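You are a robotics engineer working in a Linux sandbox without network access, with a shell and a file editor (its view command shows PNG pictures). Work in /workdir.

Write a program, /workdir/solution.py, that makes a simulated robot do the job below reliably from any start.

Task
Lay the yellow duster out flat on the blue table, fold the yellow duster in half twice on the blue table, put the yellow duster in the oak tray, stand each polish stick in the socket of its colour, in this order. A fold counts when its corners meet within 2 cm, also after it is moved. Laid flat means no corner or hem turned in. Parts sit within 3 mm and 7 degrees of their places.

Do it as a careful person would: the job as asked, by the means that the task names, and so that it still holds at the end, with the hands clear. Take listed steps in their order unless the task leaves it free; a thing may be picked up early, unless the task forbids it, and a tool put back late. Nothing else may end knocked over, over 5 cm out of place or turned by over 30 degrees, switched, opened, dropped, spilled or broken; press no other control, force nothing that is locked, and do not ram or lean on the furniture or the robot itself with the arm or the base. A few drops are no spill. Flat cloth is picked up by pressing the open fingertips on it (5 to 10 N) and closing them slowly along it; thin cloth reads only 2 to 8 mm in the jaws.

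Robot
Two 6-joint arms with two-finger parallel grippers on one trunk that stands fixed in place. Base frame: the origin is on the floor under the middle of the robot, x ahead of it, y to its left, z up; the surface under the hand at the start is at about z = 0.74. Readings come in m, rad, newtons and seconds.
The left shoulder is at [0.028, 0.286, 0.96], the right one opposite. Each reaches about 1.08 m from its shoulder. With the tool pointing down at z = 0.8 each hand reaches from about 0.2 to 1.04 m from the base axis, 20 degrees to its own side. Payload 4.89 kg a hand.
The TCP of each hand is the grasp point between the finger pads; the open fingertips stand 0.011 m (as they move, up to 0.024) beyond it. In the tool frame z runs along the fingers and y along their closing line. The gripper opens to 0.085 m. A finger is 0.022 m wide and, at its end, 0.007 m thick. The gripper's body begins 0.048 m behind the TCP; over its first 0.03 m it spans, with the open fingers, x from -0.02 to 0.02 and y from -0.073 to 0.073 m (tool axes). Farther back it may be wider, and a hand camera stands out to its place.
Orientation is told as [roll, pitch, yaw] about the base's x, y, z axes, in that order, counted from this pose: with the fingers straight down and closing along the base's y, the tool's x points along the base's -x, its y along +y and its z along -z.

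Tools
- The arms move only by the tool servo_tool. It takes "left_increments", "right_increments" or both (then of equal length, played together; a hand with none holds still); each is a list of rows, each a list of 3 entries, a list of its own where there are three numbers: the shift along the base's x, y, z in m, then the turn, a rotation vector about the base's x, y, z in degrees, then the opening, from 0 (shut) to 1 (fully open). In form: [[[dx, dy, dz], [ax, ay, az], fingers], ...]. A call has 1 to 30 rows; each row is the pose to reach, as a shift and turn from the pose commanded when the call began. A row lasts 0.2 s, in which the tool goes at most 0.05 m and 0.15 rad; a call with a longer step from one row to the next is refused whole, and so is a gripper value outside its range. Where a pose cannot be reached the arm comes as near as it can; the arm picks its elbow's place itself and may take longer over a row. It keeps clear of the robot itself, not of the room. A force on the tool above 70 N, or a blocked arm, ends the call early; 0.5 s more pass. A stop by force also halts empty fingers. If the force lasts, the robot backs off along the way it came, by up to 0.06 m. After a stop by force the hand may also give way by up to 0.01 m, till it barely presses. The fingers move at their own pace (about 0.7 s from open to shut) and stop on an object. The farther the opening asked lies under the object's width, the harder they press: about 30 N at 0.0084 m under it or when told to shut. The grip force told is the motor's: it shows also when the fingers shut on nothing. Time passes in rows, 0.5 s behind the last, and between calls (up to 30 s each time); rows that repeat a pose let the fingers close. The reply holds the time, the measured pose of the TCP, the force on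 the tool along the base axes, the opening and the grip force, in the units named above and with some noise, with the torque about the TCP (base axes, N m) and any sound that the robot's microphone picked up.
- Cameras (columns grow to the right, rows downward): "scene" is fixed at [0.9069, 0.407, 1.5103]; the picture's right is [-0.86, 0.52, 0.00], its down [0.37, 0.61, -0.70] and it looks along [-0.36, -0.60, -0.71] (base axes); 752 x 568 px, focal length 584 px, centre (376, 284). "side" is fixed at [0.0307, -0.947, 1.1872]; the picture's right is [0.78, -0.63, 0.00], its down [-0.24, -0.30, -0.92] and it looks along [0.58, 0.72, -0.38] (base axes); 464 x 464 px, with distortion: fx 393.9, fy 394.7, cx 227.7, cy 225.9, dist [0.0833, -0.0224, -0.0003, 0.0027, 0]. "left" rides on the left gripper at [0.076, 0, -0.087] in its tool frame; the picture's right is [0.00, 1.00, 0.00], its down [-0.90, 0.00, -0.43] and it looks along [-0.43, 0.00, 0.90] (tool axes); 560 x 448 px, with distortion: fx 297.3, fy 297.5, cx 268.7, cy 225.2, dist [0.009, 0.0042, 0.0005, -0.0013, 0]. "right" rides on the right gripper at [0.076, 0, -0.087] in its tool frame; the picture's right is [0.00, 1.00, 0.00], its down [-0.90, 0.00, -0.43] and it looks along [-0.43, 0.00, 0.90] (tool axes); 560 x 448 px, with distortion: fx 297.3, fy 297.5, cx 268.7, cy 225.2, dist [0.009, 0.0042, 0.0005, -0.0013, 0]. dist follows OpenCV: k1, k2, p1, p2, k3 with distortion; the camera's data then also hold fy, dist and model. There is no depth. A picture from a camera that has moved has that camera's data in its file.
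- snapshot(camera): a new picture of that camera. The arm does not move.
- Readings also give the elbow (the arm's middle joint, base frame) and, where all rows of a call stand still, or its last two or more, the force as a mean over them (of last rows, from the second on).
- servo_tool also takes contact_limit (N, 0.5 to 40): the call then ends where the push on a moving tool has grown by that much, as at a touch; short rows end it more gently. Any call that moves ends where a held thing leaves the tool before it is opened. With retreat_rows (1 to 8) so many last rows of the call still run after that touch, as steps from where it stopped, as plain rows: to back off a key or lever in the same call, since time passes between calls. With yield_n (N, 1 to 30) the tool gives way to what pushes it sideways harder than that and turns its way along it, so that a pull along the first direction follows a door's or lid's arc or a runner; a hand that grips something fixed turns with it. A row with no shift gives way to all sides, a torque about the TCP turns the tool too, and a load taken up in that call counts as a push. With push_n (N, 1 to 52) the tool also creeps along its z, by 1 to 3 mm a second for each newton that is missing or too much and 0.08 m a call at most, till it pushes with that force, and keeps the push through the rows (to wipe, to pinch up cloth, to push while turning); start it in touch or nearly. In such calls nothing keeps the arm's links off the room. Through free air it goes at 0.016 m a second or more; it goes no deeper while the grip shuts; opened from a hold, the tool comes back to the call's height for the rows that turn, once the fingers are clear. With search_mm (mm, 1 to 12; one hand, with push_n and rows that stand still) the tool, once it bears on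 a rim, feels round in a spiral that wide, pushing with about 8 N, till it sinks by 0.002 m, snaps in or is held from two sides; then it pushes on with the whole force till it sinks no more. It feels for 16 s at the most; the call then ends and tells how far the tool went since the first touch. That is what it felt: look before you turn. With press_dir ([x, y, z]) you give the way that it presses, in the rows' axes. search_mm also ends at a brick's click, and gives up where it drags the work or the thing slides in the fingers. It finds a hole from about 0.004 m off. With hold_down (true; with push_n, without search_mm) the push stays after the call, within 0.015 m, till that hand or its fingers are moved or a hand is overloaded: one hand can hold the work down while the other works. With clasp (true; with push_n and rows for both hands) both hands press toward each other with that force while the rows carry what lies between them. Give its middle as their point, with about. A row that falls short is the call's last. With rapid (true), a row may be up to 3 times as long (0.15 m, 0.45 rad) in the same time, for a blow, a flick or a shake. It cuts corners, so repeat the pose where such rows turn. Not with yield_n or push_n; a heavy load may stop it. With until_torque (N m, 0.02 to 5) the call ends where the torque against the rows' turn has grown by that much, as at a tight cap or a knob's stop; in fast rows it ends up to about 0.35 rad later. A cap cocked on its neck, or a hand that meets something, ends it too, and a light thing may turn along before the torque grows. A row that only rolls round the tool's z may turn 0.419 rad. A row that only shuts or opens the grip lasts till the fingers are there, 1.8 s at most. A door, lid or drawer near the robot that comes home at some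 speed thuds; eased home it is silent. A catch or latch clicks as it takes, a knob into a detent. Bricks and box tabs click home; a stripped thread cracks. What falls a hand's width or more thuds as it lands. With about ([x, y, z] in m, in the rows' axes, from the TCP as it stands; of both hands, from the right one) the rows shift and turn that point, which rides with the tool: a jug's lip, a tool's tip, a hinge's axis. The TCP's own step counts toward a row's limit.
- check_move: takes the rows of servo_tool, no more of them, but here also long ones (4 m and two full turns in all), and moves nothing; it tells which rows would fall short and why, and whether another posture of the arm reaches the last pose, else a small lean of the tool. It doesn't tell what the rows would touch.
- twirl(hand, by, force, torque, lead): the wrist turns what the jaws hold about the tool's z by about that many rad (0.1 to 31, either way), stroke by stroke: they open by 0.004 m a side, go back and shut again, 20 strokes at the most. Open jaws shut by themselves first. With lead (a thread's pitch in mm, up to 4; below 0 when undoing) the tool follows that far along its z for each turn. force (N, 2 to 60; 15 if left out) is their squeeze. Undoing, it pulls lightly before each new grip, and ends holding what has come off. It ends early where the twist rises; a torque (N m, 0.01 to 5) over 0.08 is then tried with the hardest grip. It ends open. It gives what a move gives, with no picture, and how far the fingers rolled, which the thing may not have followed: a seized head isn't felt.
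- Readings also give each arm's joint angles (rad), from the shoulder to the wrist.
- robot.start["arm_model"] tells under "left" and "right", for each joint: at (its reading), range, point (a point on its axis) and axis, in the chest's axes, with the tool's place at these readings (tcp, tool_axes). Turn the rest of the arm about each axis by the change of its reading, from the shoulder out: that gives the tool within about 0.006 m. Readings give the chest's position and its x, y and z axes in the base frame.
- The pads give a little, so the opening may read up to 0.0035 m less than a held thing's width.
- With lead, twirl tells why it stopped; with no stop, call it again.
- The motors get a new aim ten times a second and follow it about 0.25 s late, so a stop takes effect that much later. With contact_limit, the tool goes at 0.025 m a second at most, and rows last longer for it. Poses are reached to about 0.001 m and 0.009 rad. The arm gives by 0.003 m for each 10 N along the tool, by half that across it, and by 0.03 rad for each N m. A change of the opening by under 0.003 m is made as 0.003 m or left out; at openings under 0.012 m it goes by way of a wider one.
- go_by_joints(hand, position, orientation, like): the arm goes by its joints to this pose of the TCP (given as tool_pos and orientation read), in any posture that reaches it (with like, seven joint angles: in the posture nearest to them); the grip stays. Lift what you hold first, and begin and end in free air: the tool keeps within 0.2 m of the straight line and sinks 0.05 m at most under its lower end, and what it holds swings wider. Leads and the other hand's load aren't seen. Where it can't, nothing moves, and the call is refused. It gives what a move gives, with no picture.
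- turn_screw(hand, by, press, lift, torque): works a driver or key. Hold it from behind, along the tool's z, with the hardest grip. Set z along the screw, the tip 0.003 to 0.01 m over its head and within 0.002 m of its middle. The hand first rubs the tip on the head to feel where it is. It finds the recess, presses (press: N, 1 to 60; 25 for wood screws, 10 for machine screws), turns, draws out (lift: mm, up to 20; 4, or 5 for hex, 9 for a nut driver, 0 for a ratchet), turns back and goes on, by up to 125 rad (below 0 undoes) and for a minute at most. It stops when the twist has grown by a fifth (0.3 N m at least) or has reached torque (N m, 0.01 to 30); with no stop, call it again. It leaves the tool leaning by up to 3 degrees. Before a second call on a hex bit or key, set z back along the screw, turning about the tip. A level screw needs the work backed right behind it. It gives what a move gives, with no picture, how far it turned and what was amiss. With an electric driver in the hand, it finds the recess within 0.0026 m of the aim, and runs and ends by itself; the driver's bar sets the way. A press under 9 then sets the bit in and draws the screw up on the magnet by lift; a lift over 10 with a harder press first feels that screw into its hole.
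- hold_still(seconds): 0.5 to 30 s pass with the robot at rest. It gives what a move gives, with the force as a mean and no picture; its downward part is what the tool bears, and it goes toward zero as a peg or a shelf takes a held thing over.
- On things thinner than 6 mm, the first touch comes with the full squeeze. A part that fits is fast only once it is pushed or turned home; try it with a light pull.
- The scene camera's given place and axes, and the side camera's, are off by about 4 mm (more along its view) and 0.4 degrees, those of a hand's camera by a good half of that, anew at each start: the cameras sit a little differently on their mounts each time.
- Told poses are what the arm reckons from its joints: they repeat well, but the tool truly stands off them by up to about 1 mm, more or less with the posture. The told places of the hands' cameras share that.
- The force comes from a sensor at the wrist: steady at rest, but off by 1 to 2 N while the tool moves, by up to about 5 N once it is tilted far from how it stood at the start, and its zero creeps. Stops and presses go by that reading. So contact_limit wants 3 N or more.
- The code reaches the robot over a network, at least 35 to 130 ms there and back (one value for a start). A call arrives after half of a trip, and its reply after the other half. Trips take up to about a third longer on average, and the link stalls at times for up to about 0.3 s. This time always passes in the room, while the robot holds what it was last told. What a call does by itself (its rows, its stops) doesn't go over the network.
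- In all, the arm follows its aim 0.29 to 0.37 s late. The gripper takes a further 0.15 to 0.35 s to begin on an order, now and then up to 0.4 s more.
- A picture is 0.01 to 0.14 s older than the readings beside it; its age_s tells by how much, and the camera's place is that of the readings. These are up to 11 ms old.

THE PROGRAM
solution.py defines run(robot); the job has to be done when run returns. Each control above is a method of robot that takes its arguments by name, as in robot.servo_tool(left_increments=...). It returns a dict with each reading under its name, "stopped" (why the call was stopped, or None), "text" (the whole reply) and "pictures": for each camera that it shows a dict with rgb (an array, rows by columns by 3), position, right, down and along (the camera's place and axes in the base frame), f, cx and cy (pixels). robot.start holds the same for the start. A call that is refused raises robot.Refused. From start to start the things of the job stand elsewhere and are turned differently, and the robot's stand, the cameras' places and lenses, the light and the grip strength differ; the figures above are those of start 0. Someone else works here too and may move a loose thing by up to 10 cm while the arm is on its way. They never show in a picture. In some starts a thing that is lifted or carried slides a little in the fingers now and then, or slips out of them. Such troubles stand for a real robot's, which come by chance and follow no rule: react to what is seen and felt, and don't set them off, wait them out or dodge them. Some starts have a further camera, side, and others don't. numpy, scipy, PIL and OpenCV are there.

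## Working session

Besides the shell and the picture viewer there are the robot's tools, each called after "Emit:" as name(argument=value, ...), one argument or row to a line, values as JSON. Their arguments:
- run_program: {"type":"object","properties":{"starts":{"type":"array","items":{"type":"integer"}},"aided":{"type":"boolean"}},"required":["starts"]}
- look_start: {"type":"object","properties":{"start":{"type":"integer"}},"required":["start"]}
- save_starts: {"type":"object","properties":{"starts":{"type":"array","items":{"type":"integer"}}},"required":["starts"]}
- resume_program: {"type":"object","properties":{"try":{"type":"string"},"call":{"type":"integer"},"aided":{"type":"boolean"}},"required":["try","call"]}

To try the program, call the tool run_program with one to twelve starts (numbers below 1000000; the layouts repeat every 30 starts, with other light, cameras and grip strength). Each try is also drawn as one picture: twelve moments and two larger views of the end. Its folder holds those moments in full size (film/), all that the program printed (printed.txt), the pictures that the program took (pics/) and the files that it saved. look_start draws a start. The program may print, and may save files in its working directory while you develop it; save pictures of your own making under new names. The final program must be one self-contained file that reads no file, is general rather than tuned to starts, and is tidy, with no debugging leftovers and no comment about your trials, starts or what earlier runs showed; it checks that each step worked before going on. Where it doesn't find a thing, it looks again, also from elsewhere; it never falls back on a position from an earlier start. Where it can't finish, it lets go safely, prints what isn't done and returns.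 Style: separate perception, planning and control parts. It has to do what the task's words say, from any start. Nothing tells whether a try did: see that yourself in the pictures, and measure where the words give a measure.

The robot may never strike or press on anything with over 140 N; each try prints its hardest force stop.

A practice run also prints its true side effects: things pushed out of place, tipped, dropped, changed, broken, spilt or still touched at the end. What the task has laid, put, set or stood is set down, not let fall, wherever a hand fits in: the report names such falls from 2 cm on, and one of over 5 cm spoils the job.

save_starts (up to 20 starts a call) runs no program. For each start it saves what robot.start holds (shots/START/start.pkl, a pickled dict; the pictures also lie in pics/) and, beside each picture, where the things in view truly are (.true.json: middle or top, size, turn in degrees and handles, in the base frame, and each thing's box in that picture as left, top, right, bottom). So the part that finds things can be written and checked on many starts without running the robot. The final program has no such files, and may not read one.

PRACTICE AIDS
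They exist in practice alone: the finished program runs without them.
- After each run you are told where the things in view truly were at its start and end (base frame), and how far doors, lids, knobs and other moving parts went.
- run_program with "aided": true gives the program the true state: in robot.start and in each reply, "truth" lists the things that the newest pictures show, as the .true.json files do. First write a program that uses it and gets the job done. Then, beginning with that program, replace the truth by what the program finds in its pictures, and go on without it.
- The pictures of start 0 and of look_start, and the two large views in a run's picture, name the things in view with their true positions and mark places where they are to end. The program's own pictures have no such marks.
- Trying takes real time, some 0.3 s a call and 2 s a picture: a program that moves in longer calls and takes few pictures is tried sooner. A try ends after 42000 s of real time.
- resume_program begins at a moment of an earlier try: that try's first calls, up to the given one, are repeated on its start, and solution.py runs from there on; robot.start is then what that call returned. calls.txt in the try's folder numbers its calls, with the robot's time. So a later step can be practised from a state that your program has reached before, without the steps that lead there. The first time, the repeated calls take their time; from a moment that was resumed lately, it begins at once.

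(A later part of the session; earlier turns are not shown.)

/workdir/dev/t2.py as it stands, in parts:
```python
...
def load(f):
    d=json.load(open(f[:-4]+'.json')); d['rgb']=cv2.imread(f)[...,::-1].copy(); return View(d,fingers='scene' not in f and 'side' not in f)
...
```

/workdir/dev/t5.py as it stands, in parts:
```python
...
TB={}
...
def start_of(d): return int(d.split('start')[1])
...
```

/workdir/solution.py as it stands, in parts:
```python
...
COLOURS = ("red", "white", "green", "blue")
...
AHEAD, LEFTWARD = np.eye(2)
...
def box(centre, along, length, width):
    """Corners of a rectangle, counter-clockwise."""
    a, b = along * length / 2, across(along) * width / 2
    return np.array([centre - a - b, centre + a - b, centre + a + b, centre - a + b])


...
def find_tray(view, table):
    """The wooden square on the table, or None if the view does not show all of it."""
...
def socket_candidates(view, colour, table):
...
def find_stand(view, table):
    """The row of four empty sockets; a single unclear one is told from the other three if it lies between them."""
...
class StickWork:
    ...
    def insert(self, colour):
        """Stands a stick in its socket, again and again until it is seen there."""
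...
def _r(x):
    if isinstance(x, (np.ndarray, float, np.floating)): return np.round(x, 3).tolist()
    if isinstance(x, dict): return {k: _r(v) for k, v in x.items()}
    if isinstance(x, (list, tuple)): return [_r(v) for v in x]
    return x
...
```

```bash
cd /workdir && cat src/d_control.py src/z_dev.py
```

```text
# ---------------------------------------------------------------------------------------------
# Control
# ---------------------------------------------------------------------------------------------

ROW_TIME, ROW_SHIFT, ROW_TURN, ROWS_PER_CALL = 0.2, 0.044, 0.135, 30
TRAVEL_HEIGHT = 0.11


class Arms:
    """Moves both arms through poses and reads their sensors and cameras."""

    def __init__(self, robot):
        self.robot, self.state = robot, robot.start
        self.opening = {hand: min(self.width(hand), FULL_OPENING) for hand in HANDS}
        self.camera_offset = {hand: np.zeros(2) for hand in HANDS}

    def width(self, hand):
        return self.state[hand + "_grip_width"]

    def squeeze(self, hand):
        return self.state[hand + "_finger_force"]

    def pose(self, hand):
        axes = Rotation.from_euler("xyz", self.state[hand + "_orientation"]).as_matrix() @ TOOL_DOWN
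        lean = unit(np.cross(-UP, axes[:, 2])) * np.arccos(np.clip(-axes[2, 2], -1, 1))
        yaw = heading(-(Rotation.from_rotvec(-lean).as_matrix() @ axes)[:, 0])
        pose = Pose(self.state[hand + "_tool_pos"] + SHUT_TIPS * axes[:, 2], yaw, lean[:2], self.opening[hand])
        pan = shoulder_pan(hand, pose)
        return pose._replace(yaw=pan + wrap(yaw - pan))

    def view(self, camera):
        picture = self.robot.snapshot(camera=camera)["pictures"][camera]
        return View(picture, self.camera_offset.get(camera, (0, 0)), camera in HANDS)

    def increments(self, rows):
        """The rows of poses as the robot takes them."""
        arguments = {}
        for hand, poses in rows.items():
            now = self.pose(hand)
            arguments[hand + "_increments"] = [
                [(pose.tcp - now.tcp).tolist(),
                 Rotation.from_matrix(pose.axes @ now.axes.T).as_rotvec(degrees=True).tolist(),
                 float(np.clip(pose.opening / FULL_OPENING, 0, 1))] for pose in poses]
        return arguments

    def play(self, rows, **options):
        """Runs one call with a pose for each row; returns why it was stopped, or None."""
        self.state = self.robot.servo_tool(**self.increments(rows), **options)
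        self.opening.update({hand: poses[-1].opening for hand, poses in rows.items()})
        if self.state["stopped"] and "as was asked" not in self.state["stopped"]: log("STOP", self.state["stopped"].split(";")[0][11:90])  #dbg
        return self.state["stopped"]

    def next_rows(self, ways, speed):
        """One call's rows from the present poses along the ways, and how many waypoints they pass."""
        rows, passed, turned = {hand: [] for hand in ways}, 0, 0.0
        last = {hand: self.pose(hand) for hand in ways}
        for goals in zip(*ways.values()):
            goals = dict(zip(ways, goals))
            shift = max(norm(goals[hand].point - last[hand].point) for hand in ways)
            angle = max(np.hypot(goals[hand].yaw - last[hand].yaw, norm(goals[hand].lean - last[hand].lean))
                        for hand in ways)
            count = int(max(shift / min(ROW_SHIFT, speed * ROW_TIME), angle / ROW_TURN)) + 1
            for k in range(1, count + 1):
                turned += angle / count
                if turned > 2.9 or len(next(iter(rows.values()))) == ROWS_PER_CALL:
                    return rows, passed
                for hand in ways:
                    rows[hand].append(last[hand].blend(goals[hand], k / count))
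            last, passed = goals, passed + 1
        return rows, passed

    def move(self, ways, speed=0.22, **options):
        """Takes each hand through its waypoints, all in step; returns why it ended early, or None."""
        while next(iter(ways.values())):
            rows, passed = self.next_rows(ways, speed)
            if stopped := self.play(rows, **options):
                return stopped
            ends = {hand: poses[-1] for hand, poses in rows.items()}
            if not self.stands_at(ends):
                log("SHORT", [(h, self.pose(h).point, rows[h][-1].point) for h in ways])  #dbg
                self.play(self.next_rows({hand: [pose] for hand, pose in ends.items()}, speed / 2)[0], **options)
                if not self.stands_at(ends):
                    return "fell short"
            ways = {hand: way[passed:] for hand, way in ways.items()}
        return None

    def stands_at(self, poses):
        return all(norm(self.pose(hand).point - pose.point) < 0.015 for hand, pose in poses.items())

    def rise(self, hands):
        """Lifts low hands straight up."""
        poses = {hand: self.pose(hand) for hand in hands}
        ways = {hand: [reaching(hand, pose.at(pose.point, TRAVEL_HEIGHT))] for hand, pose in poses.items()
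                if pose.point[2] < TABLE_Z + TRAVEL_HEIGHT - 0.02}
        if ways:
            self.move(ways)

    def travel(self, goals):
        """Brings empty hands to their goals over everything on the table; a hand without a goal goes to rest."""
        idle = {hand: rest_pose(hand) for hand in HANDS
                if hand not in goals and norm(self.pose(hand).point - rest_pose(hand).point) > 0.05}
        self.rise(HANDS)
        if idle and goals and norm(self.pose("left").point - self.pose("right").point) < 0.4:
            self.move({hand: [self.pose(hand).blend(pose, 0.6)] for hand, pose in idle.items()})
        over = {hand: reaching(hand, pose.at(pose.point, max(pose.point[2] - TABLE_Z, TRAVEL_HEIGHT)))
                for hand, pose in goals.items()}
        ways = {**{hand: [over[hand], goals[hand]] for hand in goals}, **{hand: [pose] * 2 for hand, pose in idle.items()}}
        return self.move(ways) if ways else None

    def set_jaws(self, hands, opening):
        return self.play({hand: [self.pose(hand).open(opening)] for hand in hands})

    def touch_down(self, poses):
        """Sets open fingertips down on the cloth; False if they cannot get there."""
        if self.travel({hand: pose.moved(rise=0.035) for hand, pose in poses.items()}):
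            return False
        low = {hand: [pose.moved(rise=0.003 + 0.011 * np.sin(norm(pose.lean)) - tip_retreat(pose.opening))]
               for hand, pose in poses.items()}
        self.move(low, contact_limit=6)
        return all(self.pose(hand).point[2] < TABLE_Z + 0.025 for hand in poses)

    def pinch(self, holds, push):
        """Presses the fingertips on the cloth and shuts them slowly along it; returns the hands that got some."""
        start = {hand: self.pose(hand) for hand in holds}
        wide = min(pose.opening for pose in start.values())
        openings = [wide] * 8 + list(np.arange(wide - 0.006, 0.0135, -0.006)) + [0, 0]
        self.play({hand: [start[hand].moved(hold.still * (wide - w) / 2).open(w) for w in openings]
                   for hand, hold in holds.items()}, push_n=push)
        log("pinch", [(h, self.width(h), self.squeeze(h)) for h in holds])  #dbg
        for hand in holds:
            for _ in range(4):
                if self.squeeze(hand) < 15 and self.holds_cloth(hand):      # the jaws stalled: ease off and shut again
                    self.play({hand: [self.pose(hand).open(w) for w in (self.width(hand) + 0.0035, 0, 0)]}, push_n=push)
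                    log("again", hand, self.width(hand), self.squeeze(hand))  #dbg
        return [hand for hand in holds if self.holds_cloth(hand) and self.squeeze(hand) > 9]

    def drag(self, ways):
        """Slides the cloth over the table under lightly pressing fingertips."""
        if self.touch_down({hand: way[0] for hand, way in ways.items()}):
            self.move({hand: [pose.at(pose.point, self.pose(hand).point[2] - TABLE_Z) for pose in way[:1] * 4 + way]
                       for hand, way in ways.items()}, 0.075, push_n=3)
        self.rise(ways)

    def draw_taut(self, ways):
        """Moves the hands apart along their ways until the cloth between them pulls."""
        for _ in range(3):
            stopped = self.move(ways, contact_limit=3.5)
            if not stopped or self.state["right_ft_force"][1] - self.state["left_ft_force"][1] > 2.5:
                return

    def holds_cloth(self, hand):
        return self.opening[hand] == 0 and self.width(hand) > 0.0009

    def holds_stick(self, hand):
        return self.opening[hand] == 0 and abs(self.width(hand) - 2 * STICK_RADIUS) < 0.007

    def carry_cloth(self, ways, speed):
        """Follows the ways to their end even if a hand loses its hold, so that the cloth is laid and not dropped."""
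        for _ in range(3):
            if not self.move(ways, speed):
                break
            hand, way = next(iter(ways.items()))
            here = self.pose(hand).point
            gaps = [gap_to_segment(here, a.point, b.point) for a, b in zip(way, way[1:])]
            passed = int(np.argmin(gaps)) + 1 if gaps and min(gaps) < 0.02 else 0
            ways = {hand: way[passed:] for hand, way in ways.items()}
        return all(self.holds_cloth(hand) for hand in ways)

    def let_go(self, hands, opening=0.03):
        self.set_jaws(hands, opening)
        self.rise(hands)

    def withdraw(self):
        """Sets down whatever is still held and takes both hands to rest."""
        if shut := [hand for hand in HANDS if self.opening[hand] == 0]:
            self.move({hand: [self.pose(hand).at(self.pose(hand).point, 0.005)] for hand in shut}, contact_limit=4)
            self.let_go(shut, STICK_OPENING)
        self.travel({})



# ===================== dev harness =====================
import os, sys, time, json, traceback
_LOG = open("log.txt", "a") if "runs" in os.getcwd() else sys.stdout
_S = {"t": 0, "truth": [], "n": 0, "t0": time.time()}
def _r(x):
    if isinstance(x, (np.ndarray, float, np.floating)): return np.round(x, 3).tolist()
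    if isinstance(x, dict): return {k: _r(v) for k, v in x.items()}
    if isinstance(x, (list, tuple)): return [_r(v) for v in x]
    return x
def log(*a): print("[%5.1f|%4d|%d]" % (_S["t"], time.time() - _S["t0"], _S.get("calls", 0)), *[_r(x) for x in a], file=_LOG, flush=True)
def truth_of(name):
    t = next((t for t in _S["truth"] or [] if t["name"] == name), None)
    return t and (t["centre"], t.get("tilt"))
def peek(arms, cam): arms.robot.snapshot(camera=cam)
def _cloth(): return next((t for t in _S["truth"] or [] if t["name"] == "yellow duster"), None)
def log_cloth(o):
    c = _cloth(); k = o.corners(); p = np.array([x.place for x in k])
    log("CLOTH pic%d cover %.2f rect %d x %d fill %.2f whole %d" % (_S["n"], o.cover, o.length * 1e3, o.width * 1e3, o.area / o.length / o.width, o.whole),
        "sides", np.int32(norm(p - np.roll(p, 1, 0)) * 1e3), "diag", np.int32(norm(p[:2] - p[2:]) * 1e3), "blunt", np.int32([x.bluntness * 1e3 for x in k]), "ang", np.int32([np.degrees(x.angle) for x in k]))
    if c:
        oc = np.array(c["own_corners"]); D = norm(oc[:, None] - oc[None])
        log("   true open %.2f top %d" % (c["lies_open"], (c["top_z"] - .74) * 1e3), "gaps", np.int32(D[np.triu_indices(4, 1)] * 1e3), "z", np.int32((oc[:, 2] - .74) * 1e3))
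    _S["outline"] = o; _draw()
def _draw(lift=None):
    o = _S["outline"]; v = View(_S["pic"]); g = Grid(o.place, 0.24, 0.001)
    px = np.float32(v.project(np.dstack([g.places, np.full(g.places.shape[:2], TABLE_Z + .003)])))
    im = cv2.remap(_S["pic"]["rgb"], px[..., 0], px[..., 1], cv2.INTER_LINEAR)[..., ::-1].copy()
    u = lambda p: tuple(int(x) for x in ((np.array(p[:2]) - g.start) / g.step)[::-1])
    for t in o.tips: cv2.putText(im, "%d" % (t.merit * 9.99), u(t.place - unit(t.sides[0] + t.sides[1]) * .012), 0, .5, (0, 0, 0), 1)
    if _cloth():
        for i, k in enumerate(_cloth()["own_corners"]): cv2.circle(im, u(k), 3 + int(abs(k[2] - .74) * 300), (0, 0, 255), 1 if k[2] > .745 else -1)
    for h in (lift.holds.values() if lift else []):
        for s in (1, -1): c = h.place + h.closing * s * .0265; cv2.line(im, u(c + across(h.closing) * .011), u(c - across(h.closing) * .011), (255, 0, 0), 4)
    cv2.imwrite("c%03d.jpg" % _S["n"], im)
def log_lift(lift): log("LIFT", {h: (p.point[:2], p.yaw, norm(p.lean)) for h, p in lift.poses.items()}); _draw(lift)
class _Robot:
    def __init__(s, robot):
        s._r = robot; s.Refused = robot.Refused; s.start = dict(robot.start)
        if "left_tool_pos" not in s.start: s.start.update(robot.hold_still(seconds=0.5))
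        if len(s.start.get("pictures") or {}) < 3: s.start["pictures"] = {"scene": robot.snapshot(camera="scene")["pictures"]["scene"]}
    def __getattr__(s, name):
        def call(**kw):
            r = getattr(s._r, name)(**kw); _S["t"] = r.get("t", _S["t"]); _S["calls"] = _S.get("calls", 0) + 1
            if name == "snapshot":
                _S["n"] += 1; _S["truth"] = r.get("truth"); _S["pic"] = p = r["pictures"][kw["camera"]]
                d = {k: (v.tolist() if isinstance(v, np.ndarray) else v) for k, v in p.items() if k != "rgb"}; d["truth"] = _S["truth"]
                f = "p%03d_%s" % (_S["n"], kw["camera"]); cv2.imwrite(f + ".png", p["rgb"][..., ::-1]); json.dump(d, open(f + ".json", "w"))
            return r
        return call
_run = run
def run(robot):
    sys.path.insert(0, "/workdir/dev"); ns = dict(globals())
    try:
        exec(open("/workdir/dev/entry.py").read(), ns); ns["entry"](_Robot(robot))
    except Exception: log(traceback.format_exc()[-900:])
    log("END")
```

```bash
cd /workdir && sed -n 1,260p src/e_job.py
```

```text
# ---------------------------------------------------------------------------------------------
# The job
# ---------------------------------------------------------------------------------------------

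ROUNDS, ATTEMPTS = 8, 1


class Scene:
    """Finds the things with the cameras and keeps where they were last seen."""

    def __init__(self, arms):
        self.arms, self.sticks = arms, {}
        first = {camera: View(picture, fingers=camera in HANDS) for camera, picture in arms.robot.start["pictures"].items()}
        self.table = find_table([view for camera, view in first.items() if camera != "side"])
        if self.table is None:
            self.table = box(np.array([0.7, 0.0]), AHEAD, 0.7, 1.4)
        views = [self.look(place, 0.5, yaw=0) for place in survey_places(self.table)]
        self.table = find_table(views + [view for camera, view in first.items() if camera in HANDS])
        if self.table is None:
            raise Trouble("the blue table was not found")
        self.stand = self.seek("stand", lambda view: find_stand(view, self.table), None, 0.3, views=views)
        self.tray = self.seek("tray", lambda view: find_tray(view, self.table), None, 0.42, views=views)
        self.note_sticks(views)
        for colour in COLOURS:
            if colour not in self.sticks:
                self.locate_stick(colour)
        self.cloth = self.seek("duster", self.cloth_in, None, 0.5, views=views)
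        log("table", self.table[[0, 2]], "tray", self.tray, "stand", self.stand.place)  #dbg

    def look(self, place, distance, hand=None, yaw=None):
        """A hand camera's view of a place on the table."""
        hand = hand or nearer_hand(place)
        if yaw is None:
            pose = best_look_pose(hand, place, distance, self.arms.pose(hand).yaw)
        else:
            pose = look_pose(hand, place, distance, yaw)[0]
        self.arms.travel({hand: pose})
        return self.arms.view(hand)

    def hints(self, find, last_place, views):
        """Places worth a close look: the last one, those in the given views, then those from a new search."""
        def new_views():
            yield from views
            yield self.arms.view("scene")
            for shift, distance in (((0, 0), 0.5), ((0.05, 0.14), 0.4), ((-0.05, -0.14), 0.4)):
                for place in survey_places(self.table):
                    yield self.look(place + shift, distance)

        if last_place is not None:
            yield last_place
        for view in new_views():
            if thing := find(view):
                yield thing.place

    def seek(self, name, find, last_place, distance, hand=None, views=()):
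        """A thing as seen from close by and in the middle of the picture."""
        for place in self.hints(find, last_place, views):
            for attempt in range(3):
                thing = find(self.look(place, distance + 0.05 * attempt, hand))
                if thing is None:
                    break
                if getattr(thing, "whole", True) and norm(thing.place - place) < 0.2 * distance or attempt == 2:
                    return thing
                place = thing.place
        raise Trouble(f"the {name} was not found")

    def calibrate(self, hand, find, poses):
        """Sees a thing from two poses, half a turn apart, which shows the camera's error and removes it."""
        views = []
        for pose in poses:
            self.arms.travel({hand: pose})
            views.append(self.arms.view(hand))
        things = [find(view) for view in views]
        if all(thing and getattr(thing, "whole", True) for thing in things):
            offset = camera_offset(views, [thing.place for thing in things])
            log("camera offset", hand, offset * 1000)  #dbg
            if norm(offset) < 0.009:
                self.arms.camera_offset[hand] += offset

    def cloth_in(self, view, height=0.003):
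        self.note_sticks([view])
        return find_cloth(view, self.table, self.tray, height)

    def note_sticks(self, views):
        for colour in COLOURS:
            seen = [(norm(view.slant(stick.place)) + 3 * (1 - stick.fit), stick) for view in views
                    if (stick := find_stick(view, colour, self.table, self.stand)) and stick.fit > 0.72]
            if seen:
                self.sticks[colour] = min(seen, key=lambda entry: entry[0])[1]

    def locate_stick(self, colour, hand=None):
        def find(view):
            self.note_sticks([view])
            return find_stick(view, colour, self.table, self.stand)

        last = self.sticks[colour].place if colour in self.sticks else None
        self.sticks[colour] = self.seek(colour + " stick", find, last, 0.25, hand)
        log("stick", colour, self.sticks[colour], truth_of(colour + " polish stick"))  #dbg
        return self.sticks[colour]

    def locate_socket(self, colour, hand):
        socket = self.seek(colour + " socket", lambda view: find_socket(view, colour, self.table),
                           self.stand.sockets[colour], 0.25, hand)
        log("socket", colour, (socket.place - self.stand.sockets[colour]) * 1000, socket.fit, socket.filled, truth_of(colour + " polish stick"))  #dbg
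        self.stand = self.stand.moved_to(colour, socket.place)
        return socket

    def locate_cloth(self, expected=None, distance=0.5, height=0.003, hand=None):
        last = self.cloth.place if expected is None else expected
        self.cloth = self.seek("duster", lambda view: self.cloth_in(view, height), last, distance, hand)
        log_cloth(self.cloth)  #dbg
        return self.cloth

    def locate_tray(self, hand):
        self.tray = self.seek("tray", lambda view: find_tray(view, self.table), self.tray.place, 0.42, hand)
        return self.tray

    def has_room(self, place):
        """Whether fingers can press on the table here."""
        return depth_in(self.table, place) > 0.02 and clear_of(place, self.obstacles(), 0.04)

    def obstacles(self):
        return [self.tray.border(), self.stand.border()]

    def things_but(self, colour):
        """Points along the borders of everything on the table except one stick."""
        borders = self.obstacles() + [stick.place + STICK_RADIUS * RIM[::5] for other, stick in self.sticks.items()
                                      if other != colour]
        points = [np.linspace(a, b, int(norm(b - a) / 0.01) + 2)
                  for border in borders for a, b in zip(border, np.roll(border, -1, 0))]
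        return np.vstack(points + [self.cloth.points[::4]])


class StickWork:
    """Moves the sticks aside and stands them in their sockets."""

    def __init__(self, arms, scene):
        self.arms, self.scene = arms, scene

    def grasp(self, hand, pose):
        """Shuts the fingers on a stick; False if there was none."""
        self.arms.travel({hand: pose.moved(rise=0.035)})
        if self.arms.move({hand: [pose]}, contact_limit=4):
            self.arms.rise([hand])
            return False
        self.arms.set_jaws([hand], 0)
        log("grasp", hand, self.arms.width(hand), self.arms.squeeze(hand))  #dbg
        if not self.arms.holds_stick(hand):
            self.arms.let_go([hand], STICK_OPENING)
        return self.arms.holds_stick(hand)

    def carry(self, hand, way):
        """False, with the hand open and raised, if the stick is lost on the way."""
        self.arms.move({hand: [pose.open(0) for pose in way]}, 0.15)
        if not self.arms.holds_stick(hand):
            self.arms.let_go([hand], STICK_OPENING)
        return self.arms.holds_stick(hand)

    def set_down(self, hand, pose):
        self.arms.move({hand: [pose.open(0).moved(rise=-0.008)]}, contact_limit=4)
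        log("set down", (self.arms.pose(hand).point - pose.point) * 1000)  #dbg
        self.arms.let_go([hand], STICK_OPENING)

    def set_upright(self, colour, stick, places):
        things = self.scene.things_but(colour)
        for hand, pose, tilt in plan_righting(stick, things):
            if goal := plan_set_down(hand, places, pose.yaw, tilt, things):
                place, standing = goal
                turned = stick_pose(stick.place, pose.yaw, tilt).moved(rise=0.07)
                way = [pose.moved(rise=0.09), turned, standing.moved(rise=0.07), standing.moved(rise=0.015)]
                if self.grasp(hand, pose) and self.carry(hand, way):
                    self.set_down(hand, standing)
                    self.scene.sticks[colour] = Stick(place, None, 1.0)
                return
        raise Trouble(f"the {colour} stick lies out of reach")

    def bring(self, colour, is_good, keep_out, cost, looking_hand=None):
        """Stands a stick on a place that is_good accepts, by way of the other hand if need be; returns it as last seen."""
        for _ in range(8):
            stick = self.scene.locate_stick(colour, looking_hand if is_good(self.scene.sticks[colour].place) else None)
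            if stick.axis is None and is_good(stick.place):
                return stick
            things = self.scene.things_but(colour)
            free = free_places(self.scene.table, things, [self.scene.stand.border(0.085), self.scene.tray.border()])
            good = sorted((p for p in free if is_good(p) and clear_of(p, keep_out, 0)),
                          key=lambda p: norm(p - stick.place) + cost(p))
            between = sorted((p for p in free if all(reaches_upright(hand, p) for hand in HANDS)),
                             key=lambda p: norm(p - stick.place))
            if stick.axis is not None:
                self.set_upright(colour, stick, between + good)
            elif not (self.shift(colour, stick, good, things) or self.shift(colour, stick, between, things)):
                raise Trouble(f"the {colour} stick is out of reach")
        raise Trouble(f"the {colour} stick could not be moved")

    def shift(self, colour, stick, places, things):
        """Carries an upright stick to the first of the places that a hand can bring it to; False if none can."""
        plans = []
        for hand in HANDS:
            if grasp := plan_stick_grasp(hand, stick.place, things, 0):
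                effort, yaw, tilt = grasp
                if goal := plan_set_down(hand, places, yaw, tilt, things):
                    rank = next(k for k, place in enumerate(places) if place is goal[0])
                    plans.append((effort + rank / len(places), hand, stick_pose(stick.place, yaw, tilt), *goal))
        if not plans:
            return False
        _, hand, pose, place, standing = min(plans, key=lambda plan: plan[0])
        rise = carrying_height(stick.place, place, things)
        log("shift", colour, hand, pose, place, rise)  #dbg
        way = [pose.moved(rise=rise), standing.moved(rise=rise), standing.moved(rise=min(rise, 0.015))]
        if self.grasp(hand, pose) and self.carry(hand, way):
            self.set_down(hand, standing)
            self.scene.sticks[colour] = Stick(place, None, 1.0)
        return True

    def inserting_hand(self, colour):
        socket = self.scene.stand.sockets[colour]
        return max(HANDS, key=lambda hand: reach_to_spare(hand, stick_pose(socket, 0, 0).moved(rise=0.09)))

    def clear_away(self, lane):
        """Moves every stick out of the lane and away from the duster."""
        def clearance(place):
            return min(-depth_in(lane.border(0.05), place), -depth_in(self.scene.cloth.points, place) - 0.09)

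        moved = False
        for _ in range(2 * len(COLOURS)):
            in_the_way = [colour for colour, stick in self.scene.sticks.items() if clearance(stick.place) < 0]
            if not in_the_way:
                return moved
            colour = max(in_the_way, key=lambda c: self.scene.sticks[c].place[1])
            hand, moved = self.inserting_hand(colour), True
            self.bring(colour, lambda place: clearance(place) >= 0, [lane.border(0.075)],
                       lambda place: 0.3 * (not reaches_upright(hand, place)) + 5 * max(0, 0.025 - clearance(place)))
        raise Trouble("the sticks could not be moved out of the duster's way")

    def insert(self, colour):
        """Stands a stick in its socket, again and again until it is seen there."""
        scene = self.scene
        for _ in range(6):
            hand = self.inserting_hand(colour)
            if scene.locate_socket(colour, hand).filled:
                return
            stick = self.bring(colour, lambda place: reaches_upright(hand, place), [],
                               lambda place: 5 * max(0, 0.03 - reach_to_spare(hand, stick_pose(place, 0, 0).moved(rise=0.09))),
                               hand)
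            yaw = -SIDE[hand] * np.pi / 2 + wrap(heading(scene.stand.along) + SIDE[hand] * np.pi / 2, np.pi)
            things = scene.things_but(colour)
            grasp = plan_stick_grasp(hand, stick.place, things, yaw, most_tilt=0)
            if grasp and self.grasp(hand, pose := stick_pose(stick.place, grasp[1], 0)):
                way = way_to_socket(pose, scene.stand.sockets[colour], yaw, things)
                if self.carry(hand, way):
                    self.push_home(hand, colour, yaw)
        raise Trouble(f"the {colour} stick is not in its socket")

    def push_home(self, hand, colour, yaw):
        """Looks at the socket past the held stick, lowers the stick and feels for the hole if it meets the rim."""
        arms, scene = self.arms, self.scene
        for _ in range(3):
            if not self.carry(hand, [socket_look_pose(hand, scene.stand.sockets[colour], yaw)]):
                return
```

```bash
cd /workdir && sed -n 260,500p src/e_job.py
```

```text
                return
            if seen := find_socket(arms.view(hand), colour, scene.table):
                log("seen", colour, (seen.place - scene.stand.sockets[colour]) * 1000, seen.fit)  #dbg
                scene.stand = scene.stand.moved_to(colour, seen.place)
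            seated = stick_pose(scene.stand.sockets[colour], yaw, 0, opening=0).moved(rise=SOCKET_FLOOR)
            if not self.carry(hand, [seated.moved(rise=0.077), seated.moved(rise=0.03)]):
                return
            arms.move({hand: [seated.moved(rise=-0.006)]}, contact_limit=4)
            log("touch", (arms.pose(hand).point - seated.point) * 1000, arms.state[hand + "_ft_force"])  #dbg
            if arms.pose(hand).point[2] > seated.point[2] + 0.004:
                arms.play({hand: [arms.pose(hand)] * 10}, push_n=10, search_mm=5)
                log("search", (arms.pose(hand).point - seated.point) * 1000)  #dbg
            if arms.pose(hand).point[2] < seated.point[2] + 0.012:
                break
            self.carry(hand, [seated.moved(rise=0.077)])
        else:
            arms.move({hand: [seated.moved(rise=-0.006)]}, contact_limit=4)
        scene.stand = scene.stand.moved_to(colour, arms.pose(hand).point[:2])
        scene.sticks[colour] = Stick(scene.stand.sockets[colour], None, 1.0)
        arms.let_go([hand], 0.038)

    def insert_all(self):
        scene = self.scene
        for hand, colour in {self.inserting_hand(colour): colour for colour in COLOURS}.items():
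            place = scene.locate_socket(colour, hand).place
            scene.calibrate(hand, lambda view: find_socket(view, colour, scene.table),
                            [socket_look_pose(hand, place, yaw).open(FULL_OPENING) for yaw in half_turn(hand, place)])
        waiting = list(COLOURS)
        while waiting:
            colour = min(waiting, key=lambda name: norm(scene.sticks[name].place - scene.stand.place))
            self.insert(colour)
            waiting.remove(colour)


class ClothWork:
    """Lays the duster out, folds it and puts it away."""

    PINCH_PUSH, DEEP_PUSH, HEM_PUSH = 7, 10, 5      # take the top layer, both layers of the strip, the second crease

    def __init__(self, arms, scene, sticks):
        self.arms, self.scene, self.sticks = arms, scene, sticks
        self.lane = plan_lane(scene.table, scene.tray, scene.stand)
        self.held, self.missed = [], []
        log(self.lane)  #dbg

    def take(self, holds, poses, push):
        """Pinches the cloth at all holds; if one hand gets none, all let go again."""
        holding = self.arms.pinch(holds, push) if self.arms.touch_down(poses) else []
        if len(holding) < len(holds):
            self.missed += [hold.place for hand, hold in holds.items() if hand not in holding]
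            self.arms.let_go(list(holds), PINCH_OPENING)
            return False
        self.missed = []
        return True

    def span(self):
        return norm(self.arms.pose("left").point - self.arms.pose("right").point)

    def swing(self, place, height, facing, yaws):
        start = {hand: self.arms.pose(hand) for hand in yaws}
        return self.arms.carry_cloth(swing_ways(start, place, height, facing, yaws), 0.15)

    def spread_out(self, hands, direction):
        """Opens the fingers low over the table while they smooth the pinched cloth out in a direction."""
        down = {hand: self.arms.pose(hand) for hand in hands}
        self.arms.play({hand: [pose.moved(direction * w / 2, np.sin(norm(pose.lean)) * w / 2).open(w)
                               for w in np.linspace(0.014, PINCH_OPENING, 6)] for hand, pose in down.items()})
        self.arms.rise(hands)
        self.held = [pose.point[:2] for pose in down.values()] if len(hands) == 2 else []

    def hang_by_one_hand(self, hand):
        """Lets the duster hang out and lays it down aslant; returns where it will be."""
        track = track_aslant(self.lane, hand)
        self.swing(*track[0], 0, {hand: 0.0})
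        self.arms.carry_cloth(track_ways(track[1:], 0, 0, {hand: 0.0}), 0.13)
        self.spread_out([hand], np.zeros(2))
        return (track[0][0] + 1.5 * track[-1][0]) / 2.5

    def hang_by_both_hands(self):
        """Draws the hanging duster taut between the hands and lays it down over the table's edge."""
        arms, lane, yaws, track = self.arms, self.lane, cameras_out(0), track_over_edge(self.lane)
        if self.swing(lane.at(0.05), HANG_HEIGHT, 0, yaws):
            arms.draw_taut(track_ways([(lane.at(0.05), HANG_HEIGHT)], 0.4, 0, yaws))
        if not all(arms.holds_cloth(hand) for hand in HANDS):
            track = [(lane.at(lane.length - 0.08), 0.05), *track[-2:]]
        log("span", self.span(), [(self.arms.width(h), self.arms.state[h + "_ft_force"][1]) for h in HANDS])  #dbg
        arms.carry_cloth(track_ways(track, self.span() - 0.01, 0, yaws), 0.11)
        self.spread_out(HANDS, AHEAD)
        return lane.at(lane.length - 0.14)

    def drag(self, ways, goal):
        self.arms.drag(ways)
        self.held, self.missed = [], []
        return self.scene.locate_cloth(goal)

    def slide(self, outline, shift):
        """Draws the duster over the table, which pulls out ridges and unrolls a trailing hem."""
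        ways = plan_slide(outline, shift)
        log("slide", shift, ways and list(ways))  #dbg
        return self.drag(ways, outline.place + shift) if ways else outline

    def turn(self, outline, facing):
        """Turns the duster on the table so that what faces this heading will face ahead; None if the arms cannot."""
        ways = plan_turn(outline, -facing, self.lane.home, self.scene.has_room)
        if ways: log("turn", -facing, [ways["left"][k].yaw for k in (0, -1)])  #dbg
        return ways and self.drag(ways, self.lane.home)

    def has_room(self, lift):
        return all(self.scene.has_room(hold.place) for hold in lift.holds.values())

    def two_hand_lift(self, outline, turns_left=2):
        """The most promising lift by both hands, for which the duster may first be turned; or None."""
        turn_cost = 0.6 if turns_left < 2 else 0.06 if outline.cover > 0.42 else 0.15
        for right, left in hem_pairs(outline, self.held, self.missed, turn_cost):
            lift = pair_lift(outline, right, left, self.lane)
            if lift and self.has_room(lift):
                return lift
            if turns_left and (after := self.turn(outline, facing_of(left.place, right.place))):
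                return self.two_hand_lift(after, turns_left - 1)
        return None

    def one_hand_lift(self, outline):
        lift = None
        for lift in one_hand_lifts(outline, self.missed):
            if self.has_room(lift):
                break
        if lift is None:
            raise Trouble("the duster is out of reach")
        return lift

    def lay_flat(self):
        """Hangs the duster by what look like two of its corners and lays it down, again and again until it is flat."""
        scene, best, stalled = self.scene, 0.0, 0
        outline = scene.locate_cloth()
        for _ in range(ROUNDS):
            if self.sticks.clear_away(self.lane):
                outline = scene.locate_cloth()
            if lies_flat(outline):
                return
            stalled = 0 if outline.cover > min(best + 0.04, 0.7) else stalled + 1
            best = max(best, outline.cover)
            lift = stalled < 4 and self.two_hand_lift(outline) or self.one_hand_lift(scene.cloth)
            log_lift(lift)  #dbg
            if not self.take(*lift, self.PINCH_PUSH):
                outline = scene.locate_cloth()
            elif len(lift.holds) == 1:
                outline, best = scene.locate_cloth(self.hang_by_one_hand(*lift.holds)), 0.0
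            else:
                outline = scene.locate_cloth(self.hang_by_both_hands())
                if outline.cover > 0.8 and not lies_flat(outline):
                    outline = self.slide(outline, -0.1 * AHEAD)
        if not lies_flat(outline):
            raise Trouble("the duster could not be laid flat")

    def fold(self, eye, track, facing, opening, push):
        """Pinches both ends of the crease, so that the halves hang side by side, and lays them down along a track."""
        for _ in range(4):
            outline = self.scene.locate_cloth(hand=eye)
            holds = crease_holds(outline)
            lies = facing_of(holds["left"].place, holds["right"].place)
            poses = press_poses(holds, opening, cameras_out(lies))
            log_lift(Lift(holds, poses or {}))  #dbg
            if poses is None or not self.has_room(Lift(holds, poses)):
                self.turn(outline, lies)
            elif self.take(holds, poses, push):
                span, yaws = self.span(), cameras_out(facing)
                self.swing(*track[0], facing, yaws)
                self.arms.carry_cloth(track_ways(track[1:], span, facing, yaws), 0.08)
                self.arms.let_go(HANDS)
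                break
        return self.scene.locate_cloth(self.lane.home, 0.42, 0.006, eye)

    def fold_twice(self):
        scene, cloth = self.scene, self.scene.cloth
        eye = nearer_hand(cloth.place)
        scene.calibrate(eye, scene.cloth_in, [look_pose(eye, cloth.place, 0.5, yaw)[0]
                                              for yaw in half_turn(eye, cloth.place, cloth.along)])
        facing = first_fold_facing(self.lane)
        return (is_folded(self.fold(eye, first_fold_track(self.lane, facing), facing, PINCH_OPENING, self.PINCH_PUSH), 1)
                and is_folded(self.fold(eye, second_fold_track(self.lane), 0, DEEP_OPENING, self.DEEP_PUSH), 2))

    def put_in_tray(self):
        """Takes the folded duster by its second crease and draws it into the tray over the rim."""
        scene = self.scene
        hand = min(HANDS, key=lambda h: max(norm(p - SHOULDER[h][:2]) for p in (scene.cloth.place, scene.tray.place)))
        for _ in range(3):
            tray = scene.locate_tray(hand)
            outline = scene.locate_cloth(None, 0.33, 0.012, hand)
            outward, direction = side_toward(outline.along, AHEAD), side_toward(tray.along, tray.place - outline.place)
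            angle = wrap(heading(direction) - heading(outward))
            holds = {hand: Hold(outline.edge_point(outline.place, outward) - outward * 0.008, outward, -outward)}
            poses = press_poses(holds, 0.04, {hand: -angle})
            if poses and self.take(holds, poses, self.HEM_PUSH):
                track, yaws = laying_track(tray.place, direction, TRAY_PROFILE), {hand: poses[hand].yaw + angle}
                self.swing(*track[0], 0, yaws)
                self.arms.carry_cloth(track_ways(track[1:], 0, 0, yaws), 0.08)
                self.arms.let_go([hand])
                break
        outline = scene.locate_cloth(tray.place, 0.35, 0.012, hand)
        return is_folded(outline, 2) and all(depth_in(tray.border(), point) > 0.003 for point in outline.points)

    def finish(self):
        """Lays out, folds and stows the duster; if a fold or the stowing goes wrong it starts afresh."""
        for _ in range(ATTEMPTS):
            self.lay_flat()
            log("FLAT")  #dbg
            if self.fold_twice() and self.put_in_tray():
                return
            log("AGAIN")  #dbg
        raise Trouble("a fold did not come out true")


def run(robot):
    arms, undone = Arms(robot), ["the duster is not folded and in the tray", "the sticks are not all in their sockets"]
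    try:
        scene = Scene(arms)
        sticks = StickWork(arms, scene)
        ClothWork(arms, scene, sticks).finish()
        undone.pop(0)
        log("TRAY ok")  #dbg
        sticks.insert_all()
        log("DONE")  #dbg
        print("Done: the duster is folded and in the tray, and the sticks stand in their sockets.")
    except (Trouble, robot.Refused) as trouble:
        log("TROUBLE", trouble)  #dbg
        print(f"Stopped because {trouble}: {' and '.join(undone)}.")
    arms.withdraw()
```

```bash
cd /workdir && ls runs | tail -15 && cat dev/show.sh dev/mont.py dev/crop.py dev/t5.py dev/entry.py dev/build.py dev/ed.py && cat runs/034_start16/log.txt | cut -c1-200 && ls runs/034_start16
```

```text
031_start4
032_start4
033_start4
034_start0
034_start1
034_start10
034_start13
034_start16
034_start2
034_start20
034_start27
034_start3
034_start5
034_start8
034_start9
#!/bin/bash
# show.sh run_dir [extra pictures]: compact log and montage
d=runs/$1; shift
cut -c1-200 $d/log.txt | sed 's/^\[ *\([0-9]*\)\.[0-9]|[ 0-9]*|\([0-9]*\)\]/[\1|\2]/; s/, / /g'
python3 dev/mont.py v/a.jpg ${COLS:-4} ${W:-380} $(ls $d/c*.jpg $( [ -n "$1" ] && ls $d/p*_$1.png | tail -n +2 ) | awk -F/ '{print substr($NF,2,3) " " $0}' | sort | cut -d' ' -f2)
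import sys,cv2,numpy as np
def mont(files,out,cols=4,w=480,labels=None):
    ims=[]
    for k,f in enumerate(files):
        im=cv2.imread(f) if isinstance(f,str) else f
        if im is None: im=np.zeros((100,100,3),np.uint8)
        h=int(w*0.8)
        s=min(w/im.shape[1],h/im.shape[0])
        im=cv2.resize(im,(int(im.shape[1]*s),int(im.shape[0]*s)),interpolation=cv2.INTER_AREA if s<1 else cv2.INTER_CUBIC)
        c=np.zeros((h,w,3),np.uint8); c[:im.shape[0],:im.shape[1]]=im
        lab=labels[k] if labels else (f[-34:] if isinstance(f,str) else str(k))
        cv2.putText(c,lab,(3,14),0,0.45,(0,0,0),3);cv2.putText(c,lab,(3,14),0,0.45,(255,255,255),1)
        ims.append(c)
    while len(ims)%cols: ims.append(np.zeros_like(ims[0]))
    cv2.imwrite(out,np.vstack([np.hstack(ims[i:i+cols]) for i in range(0,len(ims),cols)]))
if __name__=='__main__':
    mont(sys.argv[4:],sys.argv[1],int(sys.argv[2]),int(sys.argv[3]))
import sys,json; sys.path.insert(0,'/workdir/dev')
from t2 import *
ims=[]
for f in sys.argv[1:]:
    im=cv2.imread(f)
    if 'scene' in f or 'side' in f:
        T=[t for t in json.load(open(f[:-4]+'.json'))['truth'] if t['name']=='yellow duster']
        if T: c=np.int32(load(f).project(np.array(T[0]['centre']))); im=cv2.getRectSubPix(im,(170,170),(float(c[0]),float(c[1])))
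    im=cv2.resize(im,(380,380) if im.shape[0]==im.shape[1] else (475,380),interpolation=cv2.INTER_CUBIC)[:,:380] if im.shape[0]==im.shape[1] else cv2.resize(im,(475,380))[:,47:427].copy()
    cv2.putText(im,f.split('/')[-1][:-4],(4,16),0,.6,(255,255,255),2); ims.append(im)
ims+=[ims[0]*0]*(-len(ims)%4); cv2.imwrite('v/a.jpg',np.vstack([np.hstack(ims[i:i+4]) for i in range(0,len(ims),4)]))
import sys,glob,json,time,pickle; sys.path.insert(0,'/workdir'); sys.path.insert(0,'/workdir/dev')
from solution import *
from solution import _r
from t2 import load
TB={}
for n in range(30):
    for f in glob.glob('shots/%d/pics/*.true.json'%n):
        for t in json.load(open(f))['things']:
            if t['name']=='blue table': TB[n]=np.array(t['top'][:2])
def start_of(d): return int(d.split('start')[1])
if __name__=='__main__':
  for d in sorted(glob.glob('runs/02[48]_start*')):
    n=start_of(d); fs=sorted(glob.glob('shots/%d/pics/*.png'%n)); first=[load(f) for f in fs[:3]]; vs=[load(f) for f in sorted(glob.glob(d+'/p00[1-4]*.png'))]
    tb=TB[n%30]; tr=np.array([tb-[.34,.605],tb+[.34,.605]])
    print(d[5:],[np.int32((find_table(v)[[0,2]]-tr).ravel()*1e3).tolist() for v in (first,first[:2]+vs)])
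exec(open("/workdir/dev/x0.py").read())
def prep(robot):
    arms, sc = setup(robot); sc.arms.camera_offset["left"] = np.array([-.0031, .0015])
    cw = ClothWork(arms, sc, None); cw.lane = Lane(0.375, 0.45, 0.0)
    return arms, sc, cw
def fold2(arms, sc, cw, track, opening=0.06, push=10, looks=(), inset=0.016):
    o = sc.cloth; holds = crease_holds(o); lies = facing_of(holds["left"].place, holds["right"].place)
    holds = {h: x._replace(place=x.place - unit(x.place - o.place) * (inset - 0.016)) for h, x in holds.items()}
    cw.take(holds, press_poses(holds, opening, cameras_out(lies)), push); span, yaws = cw.span(), cameras_out(0)
    cw.swing(*track[0], 0, yaws); peek(arms, "scene"); peek(arms, "left"); peek(arms, "right"); k = 1
    for j in list(looks) + [len(track)]:
        arms.carry_cloth(track_ways(track[k:j], span, 0, yaws), 0.08); peek(arms, "scene"); k = j
    arms.let_go(HANDS); return sc.locate_cloth(track[-1][0] - .07 * AHEAD, 0.35, 0.006, "left")
def entry(robot):
    arms, sc, cw = prep(robot); cw.fold("left", 0.8, PINCH_OPENING, 7)
    fold2(arms, sc, cw, laying_track(cw.lane.at(0), AHEAD, [(0.05, .2), (-.07, .2), (-.07, .04), (0, .02), (.07, .02), (.28, .015), (.28, .008)]), looks=(3, 5))
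import sys,glob
mode=sys.argv[1]; dev=mode!='final'; out=''
for f in sorted(glob.glob('/workdir/src/*.py')):
    if f.endswith('z_dev.py') and not dev: continue
    out+=''.join(l for l in open(f) if dev or not l.rstrip().endswith('#dbg'))
if mode=='log':
    old='exec(open("/workdir/dev/entry.py").read(), ns); ns["entry"](_Robot(robot))'; assert old in out
    out=out.replace(old,'_run(_Robot(robot))').replace('    sys.path.insert(0, "/workdir/dev"); ns = dict(globals())\n','')
open('/workdir/solution.py','w').write(out); compile(out,'solution.py','exec'); print(len(out.splitlines()),'lines')
def sub(path, old, new):
    s = open(path).read(); assert s.count(old) == 1, (path, old[:60], s.count(old)); open(path, 'w').write(s.replace(old, new))
def between(path, a, b, new):
    s = open(path).read(); i = s.index(a); j = s.index(b, i) if b else len(s); open(path, 'w').write(s[:i] + new + s[j:])
H, P, C, D, J, Z = ('/workdir/src/' + f + '.py' for f in ('a_head', 'b_percep', 'c_plan', 'd_control', 'e_job', 'z_dev'))
[ 57.4| 103|42] TROUBLE the tray was not found
[ 61.0| 107|43] END
calls.txt
film
film.png
log.txt
p001_left.json
p001_left.png
p002_left.json
p002_left.png
p003_right.json
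p003_right.png
p004_right.json
p004_right.png
p005_right.json
p005_right.png
p006_right.json
p006_right.png
p007_scene.json
p007_scene.png
p008_right.json
p008_right.png
p009_scene.json
p009_scene.png
p010_right.json
p010_right.png
p011_left.json
p011_left.png
p012_left.json
p012_left.png
p013_right.json
p013_right.png
p014_right.json
p014_right.png
p015_left.json
p015_left.png
p016_left.json
p016_left.png
p017_right.json
p017_right.png
p018_right.json
p018_right.png
p019_right.json
p019_right.png
p020_right.json
p020_right.png
p021_right.json
p021_right.png
p022_right.json
p022_right.png
pics
printed.txt
solution.py
```

```bash
cd /workdir && python3 dev/mont.py v/a.jpg 3 500 runs/034_start16/p00{4,6,7,8}*.png runs/034_start16/p01{0,4}*.png; cat dev/t2.py | head -30; cat dev/t8.py
```

```text
import sys,glob,json,pickle,time; sys.path.insert(0,'/workdir')
from solution import *
from solution import _r
def load(f):
    d=json.load(open(f[:-4]+'.json')); d['rgb']=cv2.imread(f)[...,::-1].copy(); return View(d,fingers='scene' not in f and 'side' not in f)
if __name__=='__main__':
  for n in range(0,40,1):
    vs=[load(f) for f in glob.glob('shots/%d/pics/*.png'%n)]; table=find_table(vs); TT={}
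    for f in glob.glob('shots/%d/pics/*.true.json'%n): TT.update({t['name']:t for t in json.load(open(f))['things']})
    tb=np.array(TT['blue table']['top'][:2]); st=[s for v in vs if (s:=find_stand(v,table))]
    tray=Tray(np.array(TT['oak tray']['centre'][:2]),toward(np.radians(TT['oak tray']['yaw']))); stand=Stand(tb+[-.01,-.29],LEFTWARD,{})
    print(n,_r(tb),np.int32((table[[0,2]]-tb).ravel()*1e3),[np.int32((s.place-TT['polish stick stand']['centre'][:2])*1e3).tolist() for s in st],_r(plan_lane(table,tray,stand)))
import sys; sys.path.insert(0,'/workdir/dev')
from t5 import *
from solution import _r
ims=[]
for f in sys.argv[2:]:
    v=load(f); im=cv2.imread(f); m=im.copy(); m[v.masks[sys.argv[1]]]=(255,0,255); ims.append(np.hstack([im[:300,130:430],m[:300,130:430]]))
    table=box(TB[start_of(f.rsplit('/',1)[0])%30],AHEAD,.68,1.21); print(f,_r(socket_candidates(v,sys.argv[1],table)))
cv2.imwrite('v/b.png',np.hstack(ims))
```

View /workdir/v/a.jpg

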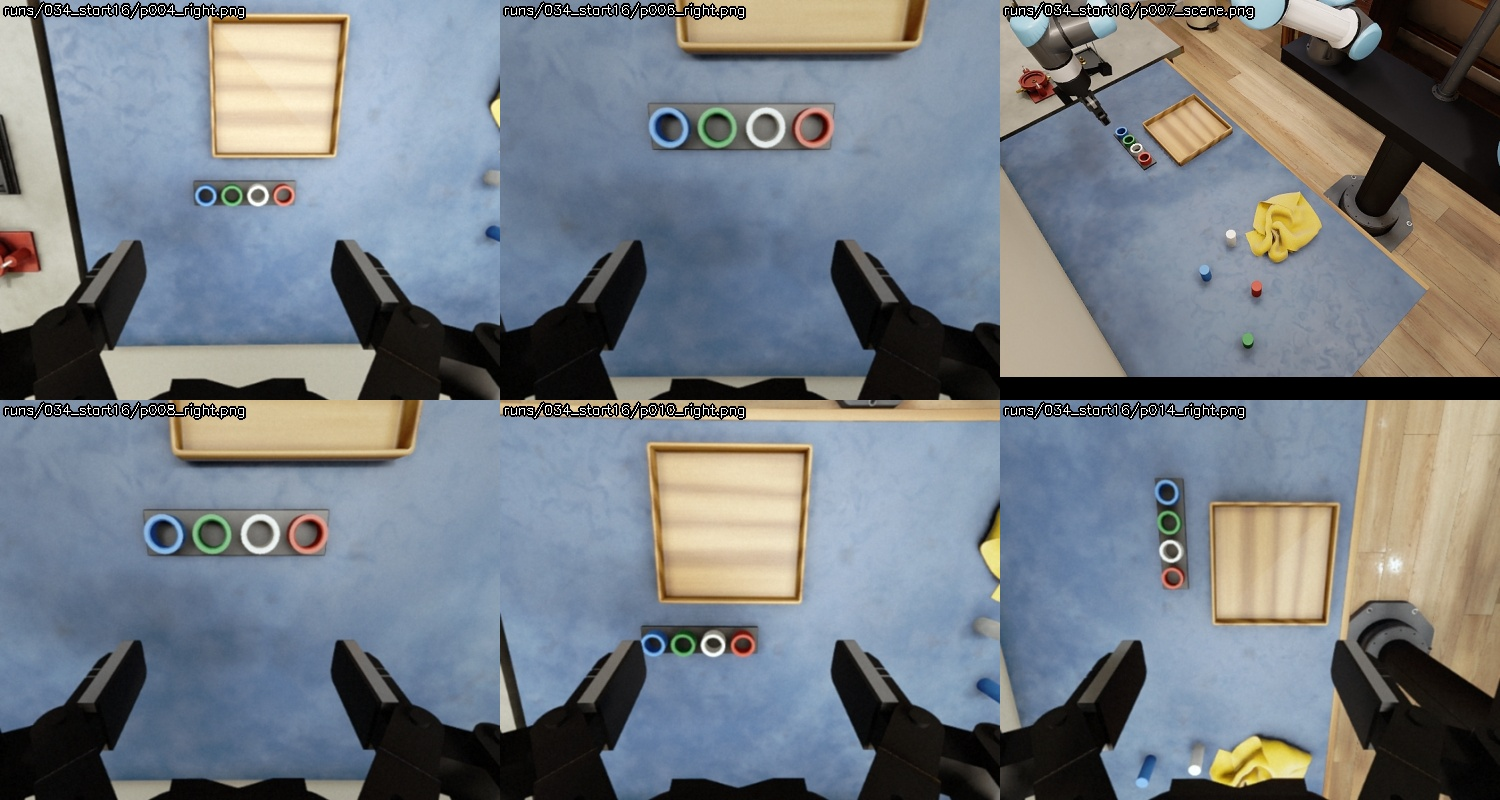

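```bash
cd /workdir && python3 dev/build.py dev && cat > dev/t11.py <<'E'
import sys; sys.path.insert(0,'/workdir/dev')
from t5 import *
from solution import _r
ims=[]
for f in sys.argv[1:]:
    v=load(f); im=cv2.imread(f); m=im.copy()//2
    for k,c in dict(warm=(0,90,160),yellow=(0,255,255),red=(0,0,255),green=(0,255,0),blue=(255,0,0),white=(255,255,255)).items(): m[v.masks[k]]=c
    ims.append(cv2.resize(m,(500,400)))
    table=box(TB[start_of(f.rsplit('/',1)[0])%30],AHEAD,.68,1.21); print(f[-16:],_r(find_tray(v,table)),{c:_r([(s.fit,s.filled) for s in socket_candidates(v,c,table)]) for c in COLOURS}, bool(find_stand(v,table)))
ims+=[ims[0]*0]*(-len(ims)%3)
cv2.imwrite('v/b.png',np.vstack([np.hstack(ims[i:i+3]) for i in range(0,len(ims),3)]))
E
python3 dev/t11.py runs/034_start16/p00{4,5,6,7,8}*.png runs/034_start16/p010*.png
```

```text
1759 lines
6/p004_right.png None {'red': [[0.813, False]], 'white': [[0.704, False], [0.713, False], [0.807, False], [0.927, False], [0.872, False], [0.818, False]], 'green': [[0.899, False]], 'blue': [[0.861, False]]} True
6/p005_right.png None {'red': [], 'white': [[0.973, False], [0.942, False], [0.906, False]], 'green': [[0.954, False]], 'blue': [[0.895, False]]} False
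6/p006_right.png None {'red': [], 'white': [[0.969, False], [0.937, False], [0.893, False]], 'green': [[0.96, False]], 'blue': [[0.872, False]]} False
6/p007_scene.png [[0.655, -0.48], [1.0, 0.0]] {'red': [[0.906, False]], 'white': [[0.753, False], [0.82, False], [0.751, False], [0.736, False]], 'green': [[0.865, False]], 'blue': [[0.696, False], [0.768, False]]} True
6/p008_right.png None {'red': [[0.777, False]], 'white': [[0.975, False], [0.937, False], [0.901, False]], 'green': [[0.958, False]], 'blue': [[0.886, False]]} True
6/p010_right.png None {'red': [[0.953, False]], 'white': [[0.914, False], [0.913, False], [0.894, False], [0.765, False], [0.723, False], [0.699, False]], 'green': [], 'blue': []} False
```

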